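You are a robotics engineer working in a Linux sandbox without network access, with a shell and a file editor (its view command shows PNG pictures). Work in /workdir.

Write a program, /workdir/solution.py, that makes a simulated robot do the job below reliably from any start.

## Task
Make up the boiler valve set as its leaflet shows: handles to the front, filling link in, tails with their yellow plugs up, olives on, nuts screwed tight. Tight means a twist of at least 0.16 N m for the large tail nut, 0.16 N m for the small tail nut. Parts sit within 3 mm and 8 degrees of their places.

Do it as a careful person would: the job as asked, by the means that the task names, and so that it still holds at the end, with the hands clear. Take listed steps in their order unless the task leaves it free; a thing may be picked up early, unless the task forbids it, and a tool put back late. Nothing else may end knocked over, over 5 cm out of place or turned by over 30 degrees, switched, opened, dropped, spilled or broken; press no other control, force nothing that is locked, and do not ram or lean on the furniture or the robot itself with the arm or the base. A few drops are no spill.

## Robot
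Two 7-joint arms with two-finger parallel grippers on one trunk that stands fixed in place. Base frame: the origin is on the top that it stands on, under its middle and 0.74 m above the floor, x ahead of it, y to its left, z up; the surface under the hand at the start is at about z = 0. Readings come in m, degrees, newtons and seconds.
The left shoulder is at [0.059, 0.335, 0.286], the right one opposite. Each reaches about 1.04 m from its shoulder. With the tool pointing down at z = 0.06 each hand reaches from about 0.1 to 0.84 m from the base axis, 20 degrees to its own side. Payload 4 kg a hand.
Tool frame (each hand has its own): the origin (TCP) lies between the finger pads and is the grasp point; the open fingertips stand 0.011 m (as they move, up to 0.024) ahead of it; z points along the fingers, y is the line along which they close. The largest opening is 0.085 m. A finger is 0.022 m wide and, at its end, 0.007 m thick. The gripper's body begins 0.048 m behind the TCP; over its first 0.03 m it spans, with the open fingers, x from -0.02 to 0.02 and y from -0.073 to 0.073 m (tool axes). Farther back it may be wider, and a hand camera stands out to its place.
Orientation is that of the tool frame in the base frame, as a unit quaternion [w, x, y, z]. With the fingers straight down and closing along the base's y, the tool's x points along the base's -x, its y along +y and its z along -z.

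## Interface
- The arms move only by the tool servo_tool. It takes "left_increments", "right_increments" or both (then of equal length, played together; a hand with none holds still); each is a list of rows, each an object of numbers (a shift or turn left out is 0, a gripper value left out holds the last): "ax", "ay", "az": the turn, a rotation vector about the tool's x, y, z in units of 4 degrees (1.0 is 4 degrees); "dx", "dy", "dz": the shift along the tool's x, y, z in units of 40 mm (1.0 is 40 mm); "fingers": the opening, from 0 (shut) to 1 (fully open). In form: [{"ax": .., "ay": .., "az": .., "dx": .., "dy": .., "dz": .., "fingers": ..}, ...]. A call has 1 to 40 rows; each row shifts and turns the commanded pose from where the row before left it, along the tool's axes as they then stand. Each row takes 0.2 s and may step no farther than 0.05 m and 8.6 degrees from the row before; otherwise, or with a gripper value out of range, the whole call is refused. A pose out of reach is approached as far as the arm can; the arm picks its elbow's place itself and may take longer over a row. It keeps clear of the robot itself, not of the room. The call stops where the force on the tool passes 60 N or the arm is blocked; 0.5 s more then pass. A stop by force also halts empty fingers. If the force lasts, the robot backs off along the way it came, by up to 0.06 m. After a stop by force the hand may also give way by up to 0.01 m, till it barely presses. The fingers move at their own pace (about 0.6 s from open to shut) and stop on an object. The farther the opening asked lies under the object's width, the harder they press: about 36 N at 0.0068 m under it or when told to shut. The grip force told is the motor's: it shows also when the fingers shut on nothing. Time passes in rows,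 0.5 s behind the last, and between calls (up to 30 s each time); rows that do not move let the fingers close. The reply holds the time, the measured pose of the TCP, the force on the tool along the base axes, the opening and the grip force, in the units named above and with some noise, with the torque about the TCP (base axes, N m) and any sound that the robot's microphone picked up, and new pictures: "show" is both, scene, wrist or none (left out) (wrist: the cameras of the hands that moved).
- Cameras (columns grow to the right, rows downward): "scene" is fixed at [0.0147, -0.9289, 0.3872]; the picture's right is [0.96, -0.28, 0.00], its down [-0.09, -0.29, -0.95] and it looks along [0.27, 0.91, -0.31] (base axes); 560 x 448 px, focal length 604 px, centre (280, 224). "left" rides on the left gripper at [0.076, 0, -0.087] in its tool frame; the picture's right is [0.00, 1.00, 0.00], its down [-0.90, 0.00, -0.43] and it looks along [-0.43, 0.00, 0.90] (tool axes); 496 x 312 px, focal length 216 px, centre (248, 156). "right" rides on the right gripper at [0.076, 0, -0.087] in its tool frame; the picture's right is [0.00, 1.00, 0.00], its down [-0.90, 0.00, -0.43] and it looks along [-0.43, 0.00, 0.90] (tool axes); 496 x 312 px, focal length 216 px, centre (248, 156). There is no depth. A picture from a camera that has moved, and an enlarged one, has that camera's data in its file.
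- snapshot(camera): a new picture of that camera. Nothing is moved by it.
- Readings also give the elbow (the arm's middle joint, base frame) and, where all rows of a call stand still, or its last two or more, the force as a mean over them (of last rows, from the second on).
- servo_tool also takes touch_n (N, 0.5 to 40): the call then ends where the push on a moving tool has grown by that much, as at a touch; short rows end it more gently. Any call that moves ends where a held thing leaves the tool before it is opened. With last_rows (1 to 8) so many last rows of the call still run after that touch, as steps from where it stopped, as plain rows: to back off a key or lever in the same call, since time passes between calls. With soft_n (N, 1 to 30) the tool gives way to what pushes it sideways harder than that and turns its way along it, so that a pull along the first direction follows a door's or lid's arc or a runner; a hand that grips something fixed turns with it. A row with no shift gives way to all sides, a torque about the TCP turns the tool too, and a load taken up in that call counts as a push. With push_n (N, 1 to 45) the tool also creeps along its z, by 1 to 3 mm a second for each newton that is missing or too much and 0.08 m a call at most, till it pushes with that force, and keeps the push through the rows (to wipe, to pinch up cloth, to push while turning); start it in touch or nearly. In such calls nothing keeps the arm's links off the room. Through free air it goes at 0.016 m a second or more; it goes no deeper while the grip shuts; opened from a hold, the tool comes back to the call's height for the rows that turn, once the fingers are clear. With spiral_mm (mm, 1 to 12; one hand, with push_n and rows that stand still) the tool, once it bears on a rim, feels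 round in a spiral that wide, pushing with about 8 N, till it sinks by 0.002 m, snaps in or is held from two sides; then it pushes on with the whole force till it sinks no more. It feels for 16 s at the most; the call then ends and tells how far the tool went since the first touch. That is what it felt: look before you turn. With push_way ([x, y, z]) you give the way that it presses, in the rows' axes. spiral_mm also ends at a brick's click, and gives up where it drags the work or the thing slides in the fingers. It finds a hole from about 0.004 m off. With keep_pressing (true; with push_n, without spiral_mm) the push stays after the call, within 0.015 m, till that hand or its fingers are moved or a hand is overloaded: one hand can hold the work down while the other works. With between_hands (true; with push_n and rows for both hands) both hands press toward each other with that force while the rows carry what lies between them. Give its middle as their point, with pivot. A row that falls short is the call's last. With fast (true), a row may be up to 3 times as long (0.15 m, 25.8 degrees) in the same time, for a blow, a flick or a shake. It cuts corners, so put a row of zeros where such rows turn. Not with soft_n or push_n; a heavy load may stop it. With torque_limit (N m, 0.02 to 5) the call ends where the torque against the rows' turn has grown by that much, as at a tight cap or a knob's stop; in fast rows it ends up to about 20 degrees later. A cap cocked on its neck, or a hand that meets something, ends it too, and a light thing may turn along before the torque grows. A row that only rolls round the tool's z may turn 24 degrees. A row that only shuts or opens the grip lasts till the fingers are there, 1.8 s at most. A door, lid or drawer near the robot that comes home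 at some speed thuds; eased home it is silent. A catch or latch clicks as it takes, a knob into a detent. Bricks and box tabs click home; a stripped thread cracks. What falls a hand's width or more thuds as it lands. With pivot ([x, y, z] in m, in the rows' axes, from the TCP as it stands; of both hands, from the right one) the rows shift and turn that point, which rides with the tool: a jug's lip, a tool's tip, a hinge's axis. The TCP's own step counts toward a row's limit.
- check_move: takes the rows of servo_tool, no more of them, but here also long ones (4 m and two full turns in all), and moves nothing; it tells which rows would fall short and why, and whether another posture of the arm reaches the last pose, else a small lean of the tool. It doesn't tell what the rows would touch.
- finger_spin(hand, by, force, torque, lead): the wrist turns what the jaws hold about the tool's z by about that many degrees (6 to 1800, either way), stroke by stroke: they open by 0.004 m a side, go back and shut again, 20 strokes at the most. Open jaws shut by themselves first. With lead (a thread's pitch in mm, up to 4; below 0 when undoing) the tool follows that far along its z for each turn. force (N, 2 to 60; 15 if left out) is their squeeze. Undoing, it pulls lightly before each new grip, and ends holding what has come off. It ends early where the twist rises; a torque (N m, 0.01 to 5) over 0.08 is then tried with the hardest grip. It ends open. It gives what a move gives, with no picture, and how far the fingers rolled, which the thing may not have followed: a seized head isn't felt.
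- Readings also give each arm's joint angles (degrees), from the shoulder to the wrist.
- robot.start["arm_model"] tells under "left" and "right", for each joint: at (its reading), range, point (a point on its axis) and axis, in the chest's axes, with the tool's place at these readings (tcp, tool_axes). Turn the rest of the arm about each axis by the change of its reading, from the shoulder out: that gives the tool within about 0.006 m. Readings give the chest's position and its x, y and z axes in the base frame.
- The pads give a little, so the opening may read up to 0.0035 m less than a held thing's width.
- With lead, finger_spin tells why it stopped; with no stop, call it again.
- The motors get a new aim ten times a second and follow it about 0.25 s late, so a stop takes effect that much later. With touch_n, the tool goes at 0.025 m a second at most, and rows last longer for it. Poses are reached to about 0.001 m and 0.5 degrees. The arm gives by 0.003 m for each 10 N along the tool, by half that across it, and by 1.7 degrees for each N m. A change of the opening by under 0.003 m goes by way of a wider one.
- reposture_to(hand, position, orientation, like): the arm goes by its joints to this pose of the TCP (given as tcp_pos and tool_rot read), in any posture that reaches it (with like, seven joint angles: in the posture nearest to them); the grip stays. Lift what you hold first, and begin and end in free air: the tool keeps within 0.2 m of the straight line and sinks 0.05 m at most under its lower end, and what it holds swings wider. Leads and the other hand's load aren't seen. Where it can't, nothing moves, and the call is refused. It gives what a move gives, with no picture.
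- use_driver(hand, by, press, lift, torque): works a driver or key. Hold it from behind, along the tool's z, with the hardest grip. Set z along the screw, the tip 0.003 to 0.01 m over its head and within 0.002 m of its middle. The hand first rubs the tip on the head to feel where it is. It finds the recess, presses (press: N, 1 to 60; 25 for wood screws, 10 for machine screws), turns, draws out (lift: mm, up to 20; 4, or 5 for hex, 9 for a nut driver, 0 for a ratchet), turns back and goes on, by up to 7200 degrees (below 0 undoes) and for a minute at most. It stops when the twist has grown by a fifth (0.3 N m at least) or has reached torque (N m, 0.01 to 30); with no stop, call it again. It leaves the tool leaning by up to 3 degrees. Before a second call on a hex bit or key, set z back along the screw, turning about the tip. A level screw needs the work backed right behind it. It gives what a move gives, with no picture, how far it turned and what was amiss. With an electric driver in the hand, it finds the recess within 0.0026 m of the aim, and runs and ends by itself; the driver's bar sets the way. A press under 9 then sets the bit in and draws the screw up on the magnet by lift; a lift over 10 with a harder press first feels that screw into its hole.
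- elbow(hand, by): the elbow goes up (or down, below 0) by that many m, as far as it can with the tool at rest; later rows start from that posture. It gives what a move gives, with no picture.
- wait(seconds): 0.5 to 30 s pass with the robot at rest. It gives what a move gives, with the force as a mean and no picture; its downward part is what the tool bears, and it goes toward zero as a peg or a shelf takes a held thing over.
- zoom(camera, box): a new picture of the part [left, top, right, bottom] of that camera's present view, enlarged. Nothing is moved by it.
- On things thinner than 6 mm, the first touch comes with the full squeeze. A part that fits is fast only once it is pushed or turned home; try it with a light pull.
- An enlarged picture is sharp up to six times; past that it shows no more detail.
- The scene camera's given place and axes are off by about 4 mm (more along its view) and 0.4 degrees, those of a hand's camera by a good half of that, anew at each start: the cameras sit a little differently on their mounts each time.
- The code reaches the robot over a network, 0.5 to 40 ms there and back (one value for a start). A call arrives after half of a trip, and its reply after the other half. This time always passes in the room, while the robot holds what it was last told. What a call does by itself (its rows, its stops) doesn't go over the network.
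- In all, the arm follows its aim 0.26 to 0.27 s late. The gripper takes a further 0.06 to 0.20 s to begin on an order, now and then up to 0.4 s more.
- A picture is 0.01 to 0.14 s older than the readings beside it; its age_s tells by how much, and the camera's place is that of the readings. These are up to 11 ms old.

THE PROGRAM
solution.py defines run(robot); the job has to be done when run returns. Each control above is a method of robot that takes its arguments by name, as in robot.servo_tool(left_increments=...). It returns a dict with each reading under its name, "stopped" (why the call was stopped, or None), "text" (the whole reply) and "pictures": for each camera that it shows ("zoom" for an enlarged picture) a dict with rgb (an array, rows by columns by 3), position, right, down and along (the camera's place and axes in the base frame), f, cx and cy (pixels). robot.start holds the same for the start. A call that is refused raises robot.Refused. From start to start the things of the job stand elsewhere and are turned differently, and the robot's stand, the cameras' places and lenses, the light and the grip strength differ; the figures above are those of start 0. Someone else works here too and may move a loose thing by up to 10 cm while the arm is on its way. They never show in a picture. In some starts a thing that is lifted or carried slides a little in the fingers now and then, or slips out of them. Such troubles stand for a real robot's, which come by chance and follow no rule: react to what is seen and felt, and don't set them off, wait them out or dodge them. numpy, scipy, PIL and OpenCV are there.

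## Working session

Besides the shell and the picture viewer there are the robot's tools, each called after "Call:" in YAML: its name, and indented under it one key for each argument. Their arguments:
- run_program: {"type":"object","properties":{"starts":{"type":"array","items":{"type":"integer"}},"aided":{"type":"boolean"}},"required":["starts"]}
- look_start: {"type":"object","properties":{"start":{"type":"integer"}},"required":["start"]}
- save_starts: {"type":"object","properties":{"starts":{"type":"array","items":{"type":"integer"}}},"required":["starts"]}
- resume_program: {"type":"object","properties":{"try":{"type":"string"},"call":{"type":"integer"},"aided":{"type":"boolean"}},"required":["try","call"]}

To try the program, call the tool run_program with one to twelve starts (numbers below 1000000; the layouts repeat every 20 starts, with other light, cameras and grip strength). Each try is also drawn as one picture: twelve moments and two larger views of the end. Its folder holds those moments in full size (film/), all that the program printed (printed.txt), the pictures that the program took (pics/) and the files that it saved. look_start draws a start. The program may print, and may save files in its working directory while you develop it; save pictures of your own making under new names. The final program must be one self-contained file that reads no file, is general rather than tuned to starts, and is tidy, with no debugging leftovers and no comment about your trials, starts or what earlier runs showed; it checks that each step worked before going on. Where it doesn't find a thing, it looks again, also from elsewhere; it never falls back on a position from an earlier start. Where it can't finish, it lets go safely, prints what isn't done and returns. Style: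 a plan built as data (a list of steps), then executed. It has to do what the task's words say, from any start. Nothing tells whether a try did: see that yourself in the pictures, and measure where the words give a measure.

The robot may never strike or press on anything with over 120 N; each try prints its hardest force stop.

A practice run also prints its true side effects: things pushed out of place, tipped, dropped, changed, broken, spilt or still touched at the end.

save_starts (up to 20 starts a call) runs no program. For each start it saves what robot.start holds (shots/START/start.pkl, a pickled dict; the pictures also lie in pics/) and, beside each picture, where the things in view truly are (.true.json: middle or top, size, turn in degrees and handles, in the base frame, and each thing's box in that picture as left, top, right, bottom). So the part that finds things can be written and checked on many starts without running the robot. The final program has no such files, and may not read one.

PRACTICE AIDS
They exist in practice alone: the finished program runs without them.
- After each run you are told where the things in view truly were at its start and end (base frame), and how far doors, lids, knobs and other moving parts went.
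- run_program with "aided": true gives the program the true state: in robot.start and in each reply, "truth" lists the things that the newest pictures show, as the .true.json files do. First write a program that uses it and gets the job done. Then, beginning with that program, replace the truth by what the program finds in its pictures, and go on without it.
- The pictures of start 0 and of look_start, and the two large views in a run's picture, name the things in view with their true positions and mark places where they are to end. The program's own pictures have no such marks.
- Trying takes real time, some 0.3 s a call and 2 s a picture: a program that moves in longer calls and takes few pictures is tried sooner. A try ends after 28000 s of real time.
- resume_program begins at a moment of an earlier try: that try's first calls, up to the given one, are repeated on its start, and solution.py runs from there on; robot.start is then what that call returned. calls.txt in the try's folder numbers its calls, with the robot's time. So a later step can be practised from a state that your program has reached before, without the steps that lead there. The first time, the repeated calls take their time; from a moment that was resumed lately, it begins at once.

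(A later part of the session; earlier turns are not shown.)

```bash
cd /workdir && cat build.py && wc -l parts/* && cat parts/10_core.py parts/20_view.py
```

```text
import glob
src=''.join(open(f).read() for f in sorted(glob.glob('/workdir/parts/*.py')))
open('/workdir/main.py','w').write(src)
   64 parts/10_core.py
  179 parts/20_view.py
  142 parts/30_arm.py
   79 parts/40_jig.py
  125 parts/50_parts.py
  179 parts/60_job.py
  768 total
"""Makes up the boiler valve set: valves, filling link, tails, olives and nuts, in the leaflet's order."""
from dataclasses import dataclass, field

import cv2
import numpy as np
from scipy.ndimage import gaussian_filter1d, map_coordinates, maximum_filter
from scipy.optimize import least_squares
from scipy.spatial.transform import Rotation

MM = 0.001
UP = np.array([0.0, 0.0, 1.0])


class Trouble(Exception):
    """A step did not come out as it should."""


# ---------------------------------------------------------------- geometry

def turn(axis, degrees):
    axis = np.asarray(axis, float)
    return Rotation.from_rotvec(axis / np.linalg.norm(axis) * np.radians(degrees)).as_matrix()


def down(yaw, pitch=0.0):
    """Tool axes with the fingers down and the camera towards `yaw` degrees, pitched about the closing axis."""
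    return turn(UP, yaw) @ np.diag([1.0, -1.0, -1.0]) @ turn((0, 1, 0), pitch)


def heading(degrees):
    return np.array([np.cos(np.radians(degrees)), np.sin(np.radians(degrees)), 0.0])


def bearing(vector):
    return float(np.degrees(np.arctan2(vector[1], vector[0])))


def wrap(degrees, period=360.0):
    return (degrees + period / 2) % period - period / 2


def at_height(point, z):
    return np.array([point[0], point[1], z])


def apart(a, b):
    """Distance seen from above."""
    return float(np.hypot(a[0] - b[0], a[1] - b[1]))


def rotvec(axes):
    return np.degrees(Rotation.from_matrix(axes).as_rotvec())


def from_rotvec(degrees):
    return Rotation.from_rotvec(np.radians(degrees)).as_matrix()


def yaw_and_lean(axes):
    """Splits tool axes into the turn about the vertical and the lean (a rotation vector) that follows it."""
    across = np.cross(-UP, axes[:, 2])
    lean = from_rotvec(across * np.degrees(np.arccos(np.clip(-axes[2, 2], -1, 1))) / max(np.linalg.norm(across), 1e-9))
    yaw = bearing((lean.T @ axes)[:, 0])
    return yaw, rotvec(down(yaw).T @ axes)


# ---------------------------------------------------------------- pictures

CAMERA_PLACE = np.array([0.0757, 0.0, -0.0873])
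CAMERA_AXES = turn((0, 1, 0), -25.5) @ np.array([[0.0, -1.0, 0.0], [1.0, 0.0, 0.0], [0.0, 0.0, 1.0]])


class View:
    """A hand camera's picture with its pose; `mount` corrects the camera's seat (shift and turn)."""

    def __init__(self, picture, tcp, width, mount):
        told = np.stack([picture["right"], picture["down"], picture["along"]], axis=1)
        self.tool = Rotation.from_matrix(told).as_matrix() @ CAMERA_AXES.T
        self.tcp, self.width = np.array(tcp), width
        self.rgb = np.asarray(picture["rgb"], np.float32)
        self.f, self.centre = picture["f"], np.array([picture["cx"], picture["cy"]])
        self.seat(mount)

    def seat(self, mount):
        self.eye = self.tcp + self.tool @ (CAMERA_PLACE + mount[:3])
        self.axes = self.tool @ from_rotvec(mount[3:]) @ CAMERA_AXES

    def project(self, points):
        local = (np.asarray(points) - self.eye) @ self.axes
        return self.centre + self.f * local[..., :2] / np.maximum(local[..., 2:], 1e-4)

    def rays(self, pixels):
        flat = (np.asarray(pixels, float) - self.centre) / self.f
        return np.concatenate([flat, np.ones(flat.shape[:-1] + (1,))], axis=-1) @ self.axes.T

    def on_level(self, pixels, z):
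        rays = self.rays(pixels)
        return self.eye + rays * (z - self.eye[2]) / rays[..., 2:]

    def inside(self, pixels, margin=1.0):
        rows, columns = self.rgb.shape[:2]
        return np.all((pixels > margin) & (pixels < np.array([columns, rows]) - margin), axis=-1)

    def sample(self, points, image=None):
        """Colours at the given points in space."""
        pixels = (self.project(points) - 0.5).astype(np.float32)
        grid = pixels.reshape(-1, pixels.shape[-2], 2)
        image = self.rgb if image is None else image
        values = cv2.remap(image, grid[..., 0], grid[..., 1], cv2.INTER_CUBIC, borderMode=cv2.BORDER_REPLICATE)
        return values.reshape(pixels.shape[:-1] + image.shape[2:])


class Plan:
    """A view redrawn as seen from straight above, true to scale at one height."""

    def __init__(self, view, middle, half, step):
        xs, ys = (np.arange(-h, h + step / 2, step) for h in np.broadcast_to(half, 2))
        self.step = step
        self.points = np.asarray(middle) + np.stack(np.meshgrid(xs, ys, [0.0], indexing="ij"), axis=-1)[:, :, 0]
        self.rgb = np.clip(view.sample(self.points), 0, 255)
        self.seen = view.inside(view.project(self.points))
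        self.edges = edge_field(self.rgb, 1.0) * self.seen[..., None]

    def follows(self, outline, yaw=0.0):
        """For each place, how well the outline would follow edges if it stood there."""
        points, ways = (rows @ turn(UP, yaw).T for rows in (outline.points / self.step, outline.ways))
        reach = int(np.abs(points[:, :2]).max()) + 3
        along, across = (np.exp(-(np.arange(-reach, reach + 1) - points[:, [k]]) ** 2) for k in (0, 1))
        twice = 2 * np.arctan2(ways[:, [1]], -ways[:, [0]])
        kernels = ((along * wave(twice)).T @ across / (np.pi * len(points)) for wave in (np.cos, np.sin))
        return sum(cv2.filter2D(self.edges[..., k], -1, kernel.astype(np.float32), borderType=cv2.BORDER_CONSTANT)
                   for k, kernel in enumerate(kernels))

    def peaks(self, score, least, spacing):
        """Local bests of a score map, best first, as (place, score)."""
        best = (score == maximum_filter(score, 2 * int(spacing / self.step) + 1)) & (score > least)
        return sorted(zip(self.points[best], score[best].tolist()), key=lambda found: -found[1])


def edge_field(rgb, blur):
    """Edge direction (as twice its angle), with a strength that levels off so that glints do not rule."""
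    smooth = cv2.GaussianBlur(np.sqrt(np.maximum(rgb, 0) + 8), (0, 0), blur)
    du, dv = (cv2.Scharr(smooth, cv2.CV_32F, *order) * blur / 32 for order in ((1, 0), (0, 1)))
    strength = (du * du + dv * dv).sum(-1)
    twice = np.stack([(du * du - dv * dv).sum(-1), 2 * (du * dv).sum(-1)], axis=-1)
    return (twice / (np.sqrt(strength + 0.01) * (np.sqrt(strength) + 0.5))[..., None]).astype(np.float32)


class Outline:
    """Points on a part's edges with the edges' directions, in the part's own frame."""

    def __init__(self, points, ways):
        self.points, self.ways = np.asarray(points, float), np.asarray(ways, float)

    def only(self, keep):
        return Outline(self.points[keep], self.ways[keep])

    def moved(self, shift, axes=np.eye(3)):
        return Outline(np.asarray(shift) + self.points @ axes.T, self.ways @ axes.T)


def joined(outlines):
    outlines = list(outlines)
    return Outline(np.vstack([each.points for each in outlines]), np.vstack([each.ways for each in outlines]))


def circle(radius, count=60):
    angles = np.linspace(0, 2 * np.pi, count, endpoint=False)
    cos, sin = np.cos(angles), np.sin(angles)
    return Outline(radius * np.c_[cos, sin, 0 * cos], np.c_[-sin, cos, 0 * cos])


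def rings(*radii):
    return joined(circle(radius * MM) for radius in radii)


def stroke(start, end, count=12):
    start, end = np.asarray(start, float), np.asarray(end, float)
    way = (end - start) / np.linalg.norm(end - start)
    return Outline(np.linspace(start, end, count), np.tile(way, (count, 1)))


def agreement(view, edges, points, ways):
    """How well the picture's edges run along the given ones, point by point."""
    pixels = view.project(points)
    way = view.project(points + ways * 0.2 * MM) - pixels
    twice = 2 * np.arctan2(way[..., 0], -way[..., 1])
    grid = (pixels - 0.5).astype(np.float32).reshape(-1, pixels.shape[-2], 2)
    found = cv2.remap(edges, grid[..., 0], grid[..., 1], cv2.INTER_LINEAR).reshape(pixels.shape)
    return found[..., 0] * np.cos(twice) + found[..., 1] * np.sin(twice)


def match(view, outline, pose_of, spans, finest=0.03):
    """Fits an outline to a view, from coarse to fine.

    pose_of turns rows of parameters, scaled so that 1 moves the outline by about a millimetre, into
    places and axes. The search covers +-spans. Gives the best parameters and their score (0 to 1).
    """
    spans = np.asarray(spans, float)
    best = np.zeros((1, len(spans)))
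    pixel = np.linalg.norm(pose_of(best)[0][0] - view.eye) / view.f / MM
    step = max(0.3, (np.prod(2 * spans) / 6000) ** (1 / len(spans)))
    offsets = [np.arange(-np.ceil(span / step), np.ceil(span / step) + 1) for span in spans]
    blur = None
    while True:
        if blur != (blur := max(1.0, 0.6 * step / pixel)):
            edges = edge_field(view.rgb, blur)
        grid = np.stack(np.meshgrid(*offsets), axis=-1).reshape(-1, len(spans))
        trials = (best[:, None] + grid * step).reshape(-1, len(spans))
        places, axes = pose_of(trials)
        axes = np.swapaxes(axes, -1, -2)
        scores = agreement(view, edges, places[:, None] + outline.points @ axes, outline.ways @ axes
                           + np.zeros((len(trials), 1, 3))).mean(-1)
        order = np.argsort(-scores)
        if step < finest:
            return trials[order[0]], float(scores[order[0]])
        best = trials[order[:1]]
        for trial in trials[order[:300]]:
            if len(best) < (5 if step > 0.2 else 1) and np.abs(best - trial).max(1).min() > 2.5 * step:
                best = np.r_[best, [trial]]
        step, offsets = step / 2, [np.arange(-2, 3)] * len(spans)


def match_level(view, outline, place, reach, yaw=0.0, swing=0.0):
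    """Place and yaw of an upright part of known height, searched within `reach` and `swing`, and how sure that is."""
    scale = np.degrees(MM / np.abs(outline.points[:, :2]).max())

    def pose_of(rows):
        yaws = yaw + scale * rows[:, 2:].sum(1, keepdims=True)
        return place + np.c_[rows[:, :2], np.zeros(len(rows))] * MM, from_rotvec(yaws * UP)

    best, score = match(view, outline, pose_of, [reach / MM] * 2 + [swing / scale] * (swing > 0))
    return place + np.r_[best[:2], 0] * MM, yaw + scale * best[2:].sum(), score


HUES = {"red": (0, 12, 0.28), "blue": (222, 20, 0.3), "yellow": (46, 10, 0.6), "brass": (38, 32, 0.22)}


def coloured(rgb, colour):
    """Which pixels have this colour."""
    middle, spread, least = HUES[colour]
    hue, saturation, value = np.moveaxis(cv2.cvtColor(np.clip(rgb, 0, 255).astype(np.float32), cv2.COLOR_RGB2HSV), -1, 0)
    return (np.abs(wrap(hue - middle)) < spread) & (saturation > least) & (value > 35)
```

```bash
cd /workdir && cat parts/30_arm.py parts/40_jig.py
```

```text
# ---------------------------------------------------------------- arms

FULL_OPENING = 0.085
WRIST_BACK = 0.325
CROSSING = 0.26


def fingertip(width):
    """How far the fingertips stand ahead of the TCP at this opening."""
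    return 0.024 - 0.0569 + np.sqrt(0.0572 ** 2 - (width / 2 - 0.0058) ** 2)


class Arm:
    def __init__(self, robot, side, shared):
        self.robot, self.side, self.shared = robot, side, shared
        self.mount = np.zeros(6)
        model = robot.start["arm_model"][side]
        self.shoulder = np.array(model["point"][1]) + np.array(robot.start["chest position"])
        self.aim = self.pose()

    def reading(self, name):
        return self.shared["reply"][f"{self.side}_{name}"]

    def pose(self):
        w, x, y, z = self.reading("tool_rot")
        return np.array(self.reading("tcp_pos")), Rotation.from_quat([x, y, z, w]).as_matrix()

    @property
    def tcp(self):
        return self.pose()[0]

    @property
    def axes(self):
        return self.pose()[1]

    @property
    def width(self):
        return self.reading("width")

    def call(self, name, **arguments):
        self.shared["reply"] = getattr(self.robot, name)(**arguments)
        return self.shared["reply"]

    def play(self, poses, width=None, rest=0, **options):
        """Runs through the poses, one row each; tells why the arm was stopped, if it was."""
        poses = list(poses)
        poses += [poses[-1] if poses else self.aim] * rest
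        for first in range(0, len(poses), 40):
            rows, (place, axes) = [], self.aim
            for next_place, next_axes in poses[first:first + 40]:
                values = np.r_[axes.T @ (next_place - place) / 0.04, rotvec(axes.T @ next_axes) / 4]
                rows.append(dict(zip(("dx", "dy", "dz", "ax", "ay", "az"), map(float, values))))
                if width is not None:
                    rows[-1]["fingers"] = float(np.clip(width / FULL_OPENING, 0, 1))
                place, axes = next_place, next_axes
            reply = self.call("servo_tool", **{f"{self.side}_increments": rows}, **options)
            self.aim = (place, axes)
            if reply["stopped"] or np.linalg.norm(self.tcp - place) > 6 * MM:
                self.aim = self.pose()
                return reply["stopped"] or "fell short"
        return None

    def outward(self, place):
        return bearing(place - self.shoulder)

    def line(self, place, axes=None, step=0.04, swing=7.5, start=None):
        """Poses along a straight line from the present aim; the hand turns the way round that its wrist allows."""
        start = start or self.aim
        ends = []
        for end_place, end_axes in (start, (place, start[1] if axes is None else axes)):
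            yaw, lean = yaw_and_lean(end_axes)
            ends.append(np.r_[end_place, self.outward(end_place) + wrap(yaw - self.outward(end_place)), lean])
        way = ends[1] - ends[0]
        count = max(1, int(np.ceil(max(np.linalg.norm(way[:3]) / step, np.linalg.norm(way[3:]) / swing))))
        stages = (ends[0] + way * k / count for k in range(1, count + 1))
        return [(stage[:3], down(stage[3]) @ from_rotvec(stage[4:])) for stage in stages]

    def travel(self, place, axes, height, width=None):
        """Goes up to the height, across, and down to the place."""
        poses = [self.aim]
        if self.aim[0][2] < height - 2 * MM:
            poses += self.line(at_height(self.aim[0], height), step=0.03)
        poses += self.line(at_height(place, max(height, place[2])), axes, start=poses[-1])
        poses += self.line(place, step=0.025, start=poses[-1])
        return self.play(poses[1:], width)

    def cross(self, place, axes, width):
        """Takes the empty hand high over to the place by the joints, which also brings the elbow back on top."""
        way = 1 if self.side == "right" else -1
        if apart(self.aim[0], place) > 0.15 or abs(self.reading("joint angles")[2]) > 40:
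            self.move(at_height(self.aim[0], max(self.aim[0][2], CROSSING)), step=0.03)
            outward, yaw = self.outward(place), yaw_and_lean(axes)[0]
            x, y, z, w = Rotation.from_matrix(axes).as_quat().tolist()
            self.call("reposture_to", hand=self.side, position=at_height(place, max(place[2], CROSSING)).tolist(),
                      orientation=[w, x, y, z], like=[way * outward, 10, 0, 110, 0, 60, way * wrap(yaw - outward)])
            self.aim = self.pose()
        return self.travel(place, axes, min(CROSSING, max(self.aim[0][2], place[2])), width)

    def reach_pitch(self, point, yaw):
        """The least pitch with which the wrist is neither too near the shoulder nor too far; None if there is none."""
        for pitch in sorted(range(-44, 45, 2), key=abs):
            if 0.268 < np.linalg.norm(point - down(yaw, pitch)[:, 2] * WRIST_BACK - self.shoulder) < 0.68:
                return pitch
        return None

    def move(self, place, axes=None, width=None, step=0.04, rest=0, **options):
        return self.play(self.line(np.asarray(place, float), axes, step), width, rest, **options)

    def fingers(self, width):
        self.play([self.aim], width)
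        return self.width

    def picture(self):
        self.play([], rest=1, show="wrist")
        return View(self.shared["reply"]["pictures"][self.side], self.tcp, self.width, self.mount)

    def close_up(self, point, radius):
        """An enlarged picture of a ball of this radius about the point."""
        self.play([], rest=1)
        lens = self.robot.start["pictures"][self.side]
        rows, columns = lens["rgb"].shape[:2]
        place, axes = self.pose()
        local = (axes.T @ (point - place) - CAMERA_PLACE - self.mount[:3]) @ CAMERA_AXES
        pixel = np.array([lens["cx"], lens["cy"]]) + lens["f"] * local[:2] / local[2]
        high = np.clip(lens["f"] * radius * np.linalg.norm(local) / local[2] ** 2, rows / 12, rows / 2)
        half = np.array([high * columns / rows, high])
        pixel = np.clip(pixel, half, np.array([columns, rows]) - half)
        box = [int(round(v)) for v in np.r_[pixel - half, pixel + half]]
        reply = self.robot.zoom(camera=self.side, box=box)
        return View(reply["pictures"]["zoom"], place, self.width, self.mount)

    def settle(self, place, axes, within=0.3 * MM, tries=6):
        """Goes to the pose and trims the aim until the hand really stands there, as seen from above."""
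        self.move(place, axes, rest=1)
        for _ in range(tries):
            tcp, held = self.pose()
            lean = rotvec(axes @ held.T)
            if apart(place, tcp) < within and np.linalg.norm(lean) < 0.35:
                break
            self.play([(self.aim[0] + 0.6 * (place - tcp), from_rotvec(0.6 * lean) @ self.aim[1])])


# ---------------------------------------------------------------- the jig

JIG_TOP = 0.050
HOLE_PITCH = 0.066
HOLE_RADII = (0.0146, 0.0126, 0.0126, 0.0146)


@dataclass
class Jig:
    """`yaw` points from the jig's front to its back; its holes count from the left."""
    middle: np.ndarray
    yaw: float

    def hole(self, number):
        return self.middle + heading(self.yaw + 90) * (1.5 - number) * HOLE_PITCH


def spot_jig(view, tops):
    """The jig by the row of round tops that its four places show (height and outline of each), or None."""
    maps = []
    for height, outline in tops:
        plan = Plan(view, at_height(view.eye, height), (0.25, 0.3), MM)
        maps.append(np.sqrt(np.maximum(plan.follows(outline), 0)))
    best, found = 0.0, None
    for yaw in np.arange(-45, 45, 0.5):
        total = 0
        for number, scores in enumerate(maps):
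            dx, dy = Jig(np.zeros(3), yaw).hole(number)[:2] / plan.step
            total = total + cv2.warpAffine(scores, np.array([[1, 0, -dy], [0, 1, -dx]]), scores.shape[::-1])
        if total.max() > best:
            best, found = total.max(), Jig(at_height(plan.points.reshape(-1, 3)[total.argmax()], JIG_TOP), yaw)
    return found if best > 2.2 else None


def hole_middle(view, place, radius):
    """The pixel at the middle of one of the jig's holes, from its dark-to-light rim; None if it is hidden."""
    spokes = circle(1.0, count=72).points
    grey, pixel = view.rgb.mean(-1), np.linalg.norm(place - view.eye) / view.f
    fit = np.r_[place[:2], radius]
    for span in (8 * MM, 3 * MM, 2 * MM):
        steps = np.linspace(-span, span, 81)
        points = at_height(fit, JIG_TOP) + spokes[:, None] * (fit[2] + steps)[:, None]
        rise = gaussian_filter1d(view.sample(points, grey), 0.25 * MM / (steps[1] - steps[0]), axis=1, order=1)
        usable = view.inside(view.project(points)).all(1) & (rise.max(1) > 0.3 * np.median(rise.max(1)))
        if usable.sum() < 60:
            return None
        rim = points[np.arange(len(points)), rise.argmax(1)][usable, :2]
        result = least_squares(lambda v: (np.linalg.norm(rim - v[:2], axis=1) - v[2]) / MM, fit,
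                               loss="cauchy", f_scale=0.2, x_scale=MM)
        fit = result.x
    if np.mean(np.abs(result.fun) * MM < 0.55 * pixel) < 0.8 or abs(fit[2] - radius) > 1.5 * pixel:
        return None
    return view.project(at_height(fit, JIG_TOP))


def calibrate(views, jig):
    """Finds the camera's seat on the hand and the jig's place together, from views of the jig from all sides."""
    def jig_of(values):
        return Jig(np.r_[values[6:8], JIG_TOP], values[8])

    def misfit(values):
        for view in views:
            view.seat(values[:6])
        errors = [(view.project(jig_of(values).hole(number)) - pixel) / 0.15 for view, number, pixel in sightings]
        return np.r_[np.ravel(errors), values[:3] / (3 * MM), values[3:6] / 0.5]

    values = np.r_[np.zeros(6), jig.middle[:2], jig.yaw]
    for _ in range(2):
        sightings = [(view, number, hole_middle(view, jig_of(values).hole(number), radius))
                     for view in views for number, radius in enumerate(HOLE_RADII)]
        sightings = [sighting for sighting in sightings if sighting[2] is not None]
        if len(sightings) < 2 * len(views):
            raise Trouble("the jig's holes cannot be made out")
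        result = least_squares(misfit, values, loss="soft_l1", x_scale=[MM] * 3 + [0.3] * 3 + [MM, MM, 0.3])
        values = result.x
        misfit(values)
    return values[:6], jig_of(values)
```

```bash
cd /workdir && cat parts/50_parts.py parts/60_job.py
```

```text
# ---------------------------------------------------------------- the parts

@dataclass(frozen=True)
class Part:
    """Heights and lengths count from the middle of the part's top (of the link: the middle of its body)."""
    name: str
    family: str
    rim: tuple
    rough: tuple
    waiting: float
    fitted: float
    length: float
    width: float
    cover: float
    colour: str = ""


def valve(size, colour):
    rim, width = {"large": ((12.0, 12.95), 0.026), "small": ((8.5, 9.5), 0.0232)}[size]
    return Part(f"{size} {colour} valve", "valve", rim, rim, 0.092, 0.1033, 0.087, width, 0.028, colour)


def tail(size):
    rim, rough, width = {"large": ((7.95, 9.2), (9.2, 11.0), 0.0218), "small": ((4.45, 5.7), (5.7, 7.5), 0.0148)}[size]
    return Part(f"{size} tail", "tail", rim, rough, 0.097, 0.181, 0.092, width, 0.034)


def olive(size):
    rim, rough, width = {"large": ((11.2, 11.95), (8.8, 12.2), 0.0245), "small": ((7.7, 8.45), (5.4, 8.7), 0.0176)}[size]
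    return Part(f"{size} olive", "olive", rim, rough, 0.032, 0.1103, 0.007, width, 0.0085)


def nut(size):
    rim, width = {"large": ((11.55, 14.35), 0.032), "small": ((8.1, 10.4), 0.0237)}[size]
    return Part(f"{size} nut", "nut", rim, rim, 0.0355, 0.1205, 0.0185, width, 0.009)


LINK = Part("filling link", "link", (), (), 0.042, 0.105, 0.036, 0.0194, 0.012)
PORT_RIM, PORT_TOP, PORT_BEHIND = (7.05, 8.4), 0.080, 0.0334
HANDLE_BELOW, HANDLE_OUT = 0.030, 0.022
NUT_SHOULDER = 0.0035


def hexagon(across_flats):
    """With corners along x."""
    corners = [heading(60 * k) * across_flats / np.sqrt(3) for k in range(7)]
    return joined(stroke(0.9 * a + 0.1 * b, 0.1 * a + 0.9 * b) for a, b in zip(corners, corners[1:]))


def link_outline(flat=False):
    """Body, band, pipe and collars from above, with the length along y; `flat` leaves out what depends on the slant."""
    corners = np.array([(9.7, 0, 0), (4.8, 0, 8.4), (-4.8, 0, 8.4), (-9.7, 0, 0)]) * MM
    band = circle(9.8 * MM, 32).moved((0, 0, 0), turn((1, 0, 0), 90))
    collar = circle(7.5 * MM, 32)
    pieces = []
    for way in (heading(90), heading(-90)):
        pieces += [stroke(corner + 5 * MM * way, corner + 15 * MM * way, 8) for corner in corners[::3 if flat else 1]]
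        pieces += [stroke(a + 16 * MM * way, b + 16 * MM * way, 5) for a, b in zip(corners, corners[1:])]
        pieces += [stroke((x, 0, 0) + 18 * MM * way, (x, 0, 0) + 30 * MM * way) for x in (-5 * MM, 5 * MM)]
        pieces.append(band.only(band.points[:, 2] > MM).moved(4 * MM * way))
        if not flat:
            pieces.append(collar.only(np.abs(collar.points[:, 0]) > 5.5 * MM).moved(33 * MM * way - 17 * MM * UP))
    return joined(pieces)


def outline_of(part):
    return link_outline() if part.family == "link" else rings(*part.rim)


def candidates(part, views, middle):
    """Where the part may be waiting, as (place, yaw), likeliest first; two of the views must agree."""
    plans = [Plan(view, at_height(middle, part.waiting), (0.22, 0.3), 0.8 * MM) for view in views]
    outline, yaws = (link_outline(flat=True), range(-90, 90, 6)) if part.family == "link" else (rings(*part.rough), [0])
    scores = np.array([np.sort([plan.follows(outline, yaw) for plan in plans], axis=0)[-2] for yaw in yaws])
    found = []
    for place, _ in plans[0].peaks(scores.max(0), 0.2, 0.008)[:8]:
        row, column = np.round((place - plans[0].points[0, 0])[:2] / plans[0].step).astype(int)
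        if not part.colour or any(handle_yaw(view, place, part.colour) is not None for view in views):
            found.append((place, yaws[scores[:, row, column].argmax()]))
    return found


def handle_yaw(view, top, colour):
    """The bearing from an upright valve's handle to its axis, or None where no handle of that colour shows."""
    bar = joined(stroke((-HANDLE_OUT + x, -17 * MM, 0), (-HANDLE_OUT + x, 17 * MM, 0), 18) for x in (-2 * MM, 0, 2 * MM))
    yaws = np.arange(-180, 180, 2)
    points = top - HANDLE_BELOW * UP + bar.points @ np.swapaxes(from_rotvec(yaws[:, None] * UP), 1, 2)
    share = gaussian_filter1d(coloured(view.sample(points), colour).mean(1), 1.5, mode="wrap")
    return float(yaws[share.argmax()]) if share.max() > 0.3 else None


def exact_handle_yaw(view, top, yaw):
    sides = joined(stroke((x, 6 * MM * way, 0), (x, 17 * MM * way, 0)) for x in (-3 * MM, 3 * MM) for way in (-1, 1))
    ends = joined(stroke((-2 * MM, y, 0), (2 * MM, y, 0), 5) for y in (-19 * MM, 19 * MM))
    middle = top - HANDLE_BELOW * UP - HANDLE_OUT * heading(yaw)
    return match_level(view, joined([sides, ends]), middle, 3 * MM, yaw, 10)[1]


def hex_yaw(view, top, across_flats):
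    """The bearing of a corner of the hexagon under this top, or None if the thing is round."""
    outline, edges, yaws = hexagon(across_flats), edge_field(view.rgb, 1.5), np.arange(0, 60, 0.5)
    axes = np.swapaxes(from_rotvec(yaws[:, None] * UP), 1, 2)
    scores = agreement(view, edges, top - NUT_SHOULDER * UP + outline.points @ axes, outline.ways @ axes).mean(1)
    scores = gaussian_filter1d(scores, 3, mode="wrap")
    return float(yaws[scores.argmax()]) if scores.max() > 0.3 and np.ptp(scores) > 0.2 else None


def recognise(view, part, place, yaw, reach):
    """Place and yaw of the part if it stands upright within reach of this place, else None."""
    if part.family == "link":
        place, yaw, score = match_level(view, link_outline(), place, reach, yaw, 10)
        return (place, yaw) if score > 0.36 else None
    place, _, score = match_level(view, outline_of(part), place, reach)
    if score < 0.45:
        return None
    if part.family == "valve":
        yaw = handle_yaw(view, place, part.colour)
        yaw = None if yaw is None else exact_handle_yaw(view, place, yaw)
    elif part.family == "nut":
        yaw = hex_yaw(view, place, part.width)
    elif part.family == "olive" and any(hex_yaw(view, place + 3.5 * MM * UP, size) is not None for size in (0.0237, 0.032)):
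        yaw = None
    return None if yaw is None else (place, yaw)


# ---------------------------------------------------------------- the job

@dataclass(frozen=True)
class Step:
    part: Part
    station: int


VALVES = (valve("large", "red"), valve("small", "red"), valve("small", "blue"), valve("large", "blue"))
SIZES = ("large", "small", "small", "large")
PLAN = ([Step(part, station) for station, part in enumerate(VALVES)] + [Step(LINK, 2)]
        + [Step(make(size), station) for make in (tail, olive, nut) for station, size in enumerate(SIZES)])

LOOK_POINT = np.array([0.03, 0.0, 0.062])
LOOKOUTS = ((0.34, 0.24), (0.26, 0.33), (0.34, 0.42))
CALIBRATION_POSES = ((180, 0.13, -0.02), (90, 0.17, -0.01), (0, 0.13, -0.02), (0, 0.2, 0.04), (-80, 0.17, -0.01))


@dataclass
class Hold:
    """A part's top and axes in the tool's frame."""
    place: np.ndarray
    axes: np.ndarray


class Job:
    def __init__(self, robot):
        shared = {"reply": robot.start}
        self.robot = robot
        self.left, self.right = Arm(robot, "left", shared), Arm(robot, "right", shared)
        self.jig = None
        self.tops = [(JIG_TOP, circle(radius - 0.3 * MM)) for radius in HOLE_RADII]
        self.surveys = {}
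        self.taken = []

    def way(self, arm):
        return 1 if arm is self.left else -1

    def park(self, arm):
        place = np.array([0.40, 0.55 * self.way(arm), 0.32])
        if apart(arm.tcp, place) > 0.01:
            arm.cross(place, down(0), FULL_OPENING / 2)

    def take_turn(self, arm):
        self.park(self.left if arm is self.right else self.right)

    def get_ready(self):
        for arm in (self.right, self.left):
            self.take_turn(arm)
            if self.jig is None:
                self.jig = spot_jig(arm.picture(), self.tops)
            views = []
            for k, (yaw, height, offset) in enumerate(CALIBRATION_POSES):
                yaw *= -self.way(arm)
                go = arm.cross if k == 0 else lambda place, axes, width: arm.move(place, axes, width)
                go(at_height(self.jig.middle + heading(yaw) * offset, height), down(yaw), FULL_OPENING)
                views.append(arm.picture())
            arm.mount, self.jig = calibrate(views, self.jig)

    # finding

    def survey(self, arm, way):
        if way not in self.surveys:
            views = []
            for x, y in LOOKOUTS:
                arm.cross(np.array([x, y * way, 0.29]), down(0, 15), FULL_OPENING)
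                views.append(arm.picture())
            self.surveys[way] = views
        return self.surveys[way]

    def look(self, arm, point, axes, radius, width=None):
        """A close-up of the point from just above it, with an empty hand."""
        arm.cross(point - axes @ LOOK_POINT, axes, width)
        return arm.close_up(point, radius)

    def find(self, arm, part):
        way = 1 if part.family in ("valve", "link") else -1
        for place, yaw in candidates(part, self.survey(arm, way), (0.33, 0.33 * way)):
            if any(np.linalg.norm(place - gone) < 0.008 for gone in self.taken):
                continue
            facing = yaw + 90 if part.family == "link" else 0
            axes = down(facing, arm.reach_pitch(place, facing))
            view = self.look(arm, place, axes, 0.045 if part.family in ("valve", "link") else 0.03, part.width + 0.02)
            found = recognise(view, part, place, yaw, 0.008)
            if found:
                return found
        raise Trouble(f"the {part.name} is not to be seen")

    # picking

    def grasp_yaw(self, arm, part, place, yaw):
        if part.family == "nut":
            return min((yaw + 60 * k for k in range(-3, 3)), key=lambda option: abs(wrap(option - arm.outward(place))))
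        return {"valve": yaw, "link": yaw + 90}.get(part.family, 0)

    def pick(self, arm, part, place, yaw):
        facing = self.grasp_yaw(arm, part, place, yaw)
        axes = down(facing, arm.reach_pitch(place, facing))
        grip = place - UP * part.cover / 2 - axes[:, 2] * (fingertip(part.width) - part.cover / 2)
        opening = part.width + (0.012 if part.family in ("nut", "olive") else 0.02)
        arm.move(grip + UP * (part.cover + 0.008), axes, opening)
        arm.move(grip + UP * MM, step=0.008)
        arm.settle(grip, axes)
        if abs(arm.fingers(0) - part.width) > 1.5 * MM:
            raise Trouble(f"the fingers did not close on the {part.name}")
        tcp, axes = arm.pose()
        self.taken.append(place)
        hold = Hold(axes.T @ (place - tcp) * (1, 0, 1), axes.T @ turn(UP, facing if part.family != "link" else yaw))
        self.debug("gripped", arm, part, hold)
        arm.move(arm.aim[0] + UP * 0.02, step=0.007)
        self.check_hold(arm, part)
        return hold

    def check_hold(self, arm, part):
        if abs(arm.width - part.width) > 3.5 * MM:
            raise Trouble(f"the {part.name} slipped out of the fingers")

    # fitting

    def target(self, step):
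        """The point to look at for this step, and its outline."""
        if step.part.family == "link":
            middle = (self.jig.hole(2) + self.jig.hole(3)) / 2 + heading(self.jig.yaw) * PORT_BEHIND
            return at_height(middle, PORT_TOP), joined(rings(*PORT_RIM).moved((0, y, 0)) for y in (-0.033, 0.033))
        height, outline = self.tops[step.station]
        return at_height(self.jig.hole(step.station), height), outline

    def fit(self, arm, step, hold):
        part = step.part
        point, outline = self.target(step)
        yaw = self.jig.yaw + (90 if part.family == "nut" else 0)
        axes = turn(UP, yaw) @ hold.axes.T
        offset = -axes @ hold.place

        def above(point, gap):
            return point + UP * (part.length + gap) + offset

        clear = max(0.115, *(height for height, _ in self.tops)) if part.family != "tail" else 0.115
        aside = -heading(self.jig.yaw if part.family != "nut" else yaw) * 0.04
        arm.travel(above(at_height(point + aside, clear), 0.012), axes, 0)
        self.check_hold(arm, part)
        view = arm.close_up(point, 0.05 if part.family == "link" else 0.025)
        point, seen_yaw, score = match_level(view, outline, point, 0.005, self.jig.yaw, 4 * (part.family == "link"))
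        self.debug("target", arm, part, hold, (point * 1000, seen_yaw, score))
        if score < 0.35:
            raise Trouble(f"the place for the {part.name} is not to be seen")
        if part.family == "link":
            axes = turn(UP, seen_yaw) @ hold.axes.T
            offset = -axes @ hold.place
        arm.move(above(at_height(point, clear), 0.012), axes)
        arm.move(above(point, 0.005), step=0.01)
        arm.settle(above(point, 0.004), axes)
        self.debug("hover", arm, part, hold)
        self.check_hold(arm, part)
        seat = part.fitted + offset[2]
        arm.move(at_height(arm.aim[0], seat - 0.003), step=0.003, touch_n=7)
        self.debug("down", arm, part, hold, (arm.tcp[2] - seat) * 1000)
        if arm.tcp[2] - seat > (0.006 if part.family == "olive" else 0.002):
            raise Trouble(f"the {part.name} does not go home")
        arm.fingers(part.width + 0.008)
        if part.family == "nut":
            arm.move(arm.aim[0] + UP * 0.02)
            return self.tighten(arm, part, point)
        arm.move(at_height(arm.aim[0], max(0.205, part.fitted + 0.03) if part.family != "valve" else 0.15), step=0.02)
        if part.family in ("valve", "tail"):
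            self.tops[step.station] = (part.fitted, outline_of(part))

    def tighten(self, arm, part, top):
        raise NotImplementedError

    def debug(self, *what):
        pass

    def do(self, step):
        arm = self.left if step.part.family == "valve" else self.right
        self.take_turn(arm)
        self.fit(arm, step, self.pick(arm, step.part, *self.find(arm, step.part)))
```

```bash
cd /workdir; cat rec.py; cat t2.py; cat mont.py; ls; ls runs | tail -20
```

```text
"""dev: recording proxy + helpers"""
import pickle, os, numpy as np, main
from PIL import Image
VERB=[1]
def fill(start):
    import re
    n=int(re.search(r'start(\d+)',os.getcwd()).group(1))%20
    base=pickle.load(open(f'/workdir/shots/{n}/start.pkl','rb')); d=dict(start)
    d['pictures']={**base['pictures'],**(start.get('pictures') or {})}; d.setdefault('arm_model',base['arm_model']); return d
class Rec:
    def __init__(s,robot):
        s._r=robot; s.start=fill(robot.start); s.Refused=robot.Refused; s.n=0; s.truth=robot.start.get('truth'); s.log=open('log.txt','w')
    def __getattr__(s,name):
        def f(**kw):
            r=getattr(s._r,name)(**kw); s.n+=1
            if r.get('truth'): s.truth=r['truth']
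            h=kw.get('hand') or ('left' if 'left_increments' in kw else 'right' if 'right_increments' in kw else None)
            o={k:v for k,v in kw.items() if 'increments' not in k}
            if h and 'time_s' in r:
                rows=kw.get(h+'_increments',[])
                s.log.write(f"#{s.n} {r['time_s']} {name[:6]} {h[0]} n{len(rows)} {o if o else ''} p{np.round(np.array(r[h+'_tcp_pos'])*1000,1).tolist()} q{r[h+'_tool_rot']} F{r[h+'_force']} T{r[h+'_ft_torque']} w{r[h+'_width']*1000:.1f} g{r[h+'_gripper_force']} J{[round(a) for a in r[h+'_joint angles']]} {r['stopped'] or ''} {({k:v for k,v in r.items() if not k.startswith(('left','right','chest','stopped in')) and k not in ('stopped','text','time_s','pictures','truth','taken')} or '')}\n")
            else: s.log.write(f"#{s.n} {name} {o}\n")
            s.log.flush(); s.last=r
            return r
        return f
def keep(view,name):
    os.makedirs('v',exist_ok=True)
    d=dict(view.__dict__); d['rgb']=view.rgb.astype(np.uint8); pickle.dump(d,open(f'v/{name}.pkl','wb')); Image.fromarray(d['rgb']).save(f'v/{name}.png'); return view
def load(path):
    v=main.View.__new__(main.View); v.__dict__.update(pickle.load(open(path,'rb'))); v.rgb=v.rgb.astype(np.float32); return v
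def show(ims,path,cols=4,scale=1,labels=None):
    import cv2
    ims=[np.clip(i,0,255).astype(np.uint8) for i in ims]; ims=[np.dstack([i]*3) if i.ndim==2 else i for i in ims]
    if scale!=1: ims=[cv2.resize(i,None,fx=scale,fy=scale,interpolation=cv2.INTER_AREA if scale<1 else cv2.INTER_CUBIC) for i in ims]
    h=max(i.shape[0] for i in ims); w=max(i.shape[1] for i in ims); M=np.zeros((h*((len(ims)+cols-1)//cols),w*cols,3),np.uint8)
    for k,i in enumerate(ims):
        M[k//cols*h:k//cols*h+i.shape[0],k%cols*w:k%cols*w+i.shape[1]]=i
        if labels: cv2.putText(M,str(labels[k]),(k%cols*w+2,k//cols*h+11),0,0.4,(0,255,255),1)
    Image.fromarray(M).save(path)
from exp import *
import glob,time
def part_of(name):
    w=name.split()
    return LINK if 'link' in name else valve(w[0],w[1].split('-')[0]) if w[-1]=='valve' else {'tail':tail,'olive':olive,'nut':nut}[w[-1]](w[0])
def top_of(t,p):
    c=np.r_[t['centre'][:2],p.waiting]
    return c+heading(t['yaw']+90)*(0.0045 if 'red' in t['name'] else -0.008) if p.family=='valve' else c
ALL=[valve(s,c) for s in('large','small') for c in ('red','blue')]+[f(s) for f in (tail,olive,nut) for s in ('large','small')]+[LINK]
if __name__=='__main__':
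  for n in range(1,7):
    j0=spot_jig(load(f'runs/019_start{n}/v/start.pkl'),[(JIG_TOP,circle(r-0.0005)) for r in HOLE_RADII]); print(n,j0)
    out=[];t0=time.time()
    for f in sorted(glob.glob(f'runs/019_start{n}/v/h_*.pkl')):
        v=load(f); t=v.truth; p=part_of(t['name']); c=top_of(t,p)
        r=recognise(v,p,c+[0.002,-0.001,0],t['yaw']+94,0.005)
        if r is None: out.append(p.name+' NONE'); continue
        if p.family in('valve','link','nut'): out.append('%s %.1f'%(p.family[0],wrap(r[1]-t['yaw']-(90 if p.family!='nut' else 0),60 if p.family=='nut' else 360)))
        if p.family=='link': out.append('(%.2f)'%match_level(v,link_outline(),r[0],0.001,r[1])[2])
        for q in ALL:
            if q!=p and q.family!='link':
                c2=v.on_level(v.project(c),q.waiting)
                if recognise(v,q,c2,0,0.005): out.append(f'[{p.name} as {q.name}]')
    print('  ',' '.join(out),'%.0fs'%(time.time()-t0))
    T=pickle.load(open(f'runs/019_start{n}/truth.pkl','rb'))[0]; out=[]
    for p in ALL[:4]+[LINK]:
        t0=time.time(); C=candidates(p,[load(f'runs/019_start{n}/v/sur_l{k}.pkl') for k in range(3)],(0.33,0.33))
        t=[t for t in T if t['name'].split()[-1]in('valve','link') and part_of(t['name'])==p][0]
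        out.append(str([(i,y) for i,(c,y) in enumerate(C) if apart(c,top_of(t,p))<0.004])+'/%d'%len(C))
    print('  ',' '.join(out),'%.1fs'%(time.time()-t0))
import sys
from PIL import Image, ImageDraw
def mont(out, files, cols=2, scale=1.0, label=True):
    ims=[Image.open(f).convert('RGB') for f in files]
    if scale!=1: ims=[i.resize((int(i.width*scale),int(i.height*scale)),Image.LANCZOS) for i in ims]
    w=max(i.width for i in ims); h=max(i.height for i in ims)
    rows=(len(ims)+cols-1)//cols
    M=Image.new('RGB',(w*cols,h*rows))
    for k,i in enumerate(ims):
        M.paste(i,((k%cols)*w,(k//cols)*h))
        if label: ImageDraw.Draw(M).text(((k%cols)*w+3,(k//cols)*h+3),'/'.join(files[k].split('/')[-3:])[-40:],fill=(0,255,255))
    M.save(out)
if __name__=='__main__':
    mont(sys.argv[1],sys.argv[4:],int(sys.argv[2]),float(sys.argv[3]))
__pycache__
ba.py
ba2.py
ba3.py
build.py
cal0.pkl
dev.py
exp.py
main.py
mont.py
parts
pics
rec.py
runs
shots
solution.py
start0
t1.py
t2.py
t3.py
tmp
005_start0
006_start0
007_start0
008_start0
009_start0
010_start0
011_start0
012_start0
013_start0
014_start0
015_start0
016_start0
017_start0
018_start0
019_start1
019_start2
019_start3
019_start4
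019_start5
019_start6
```

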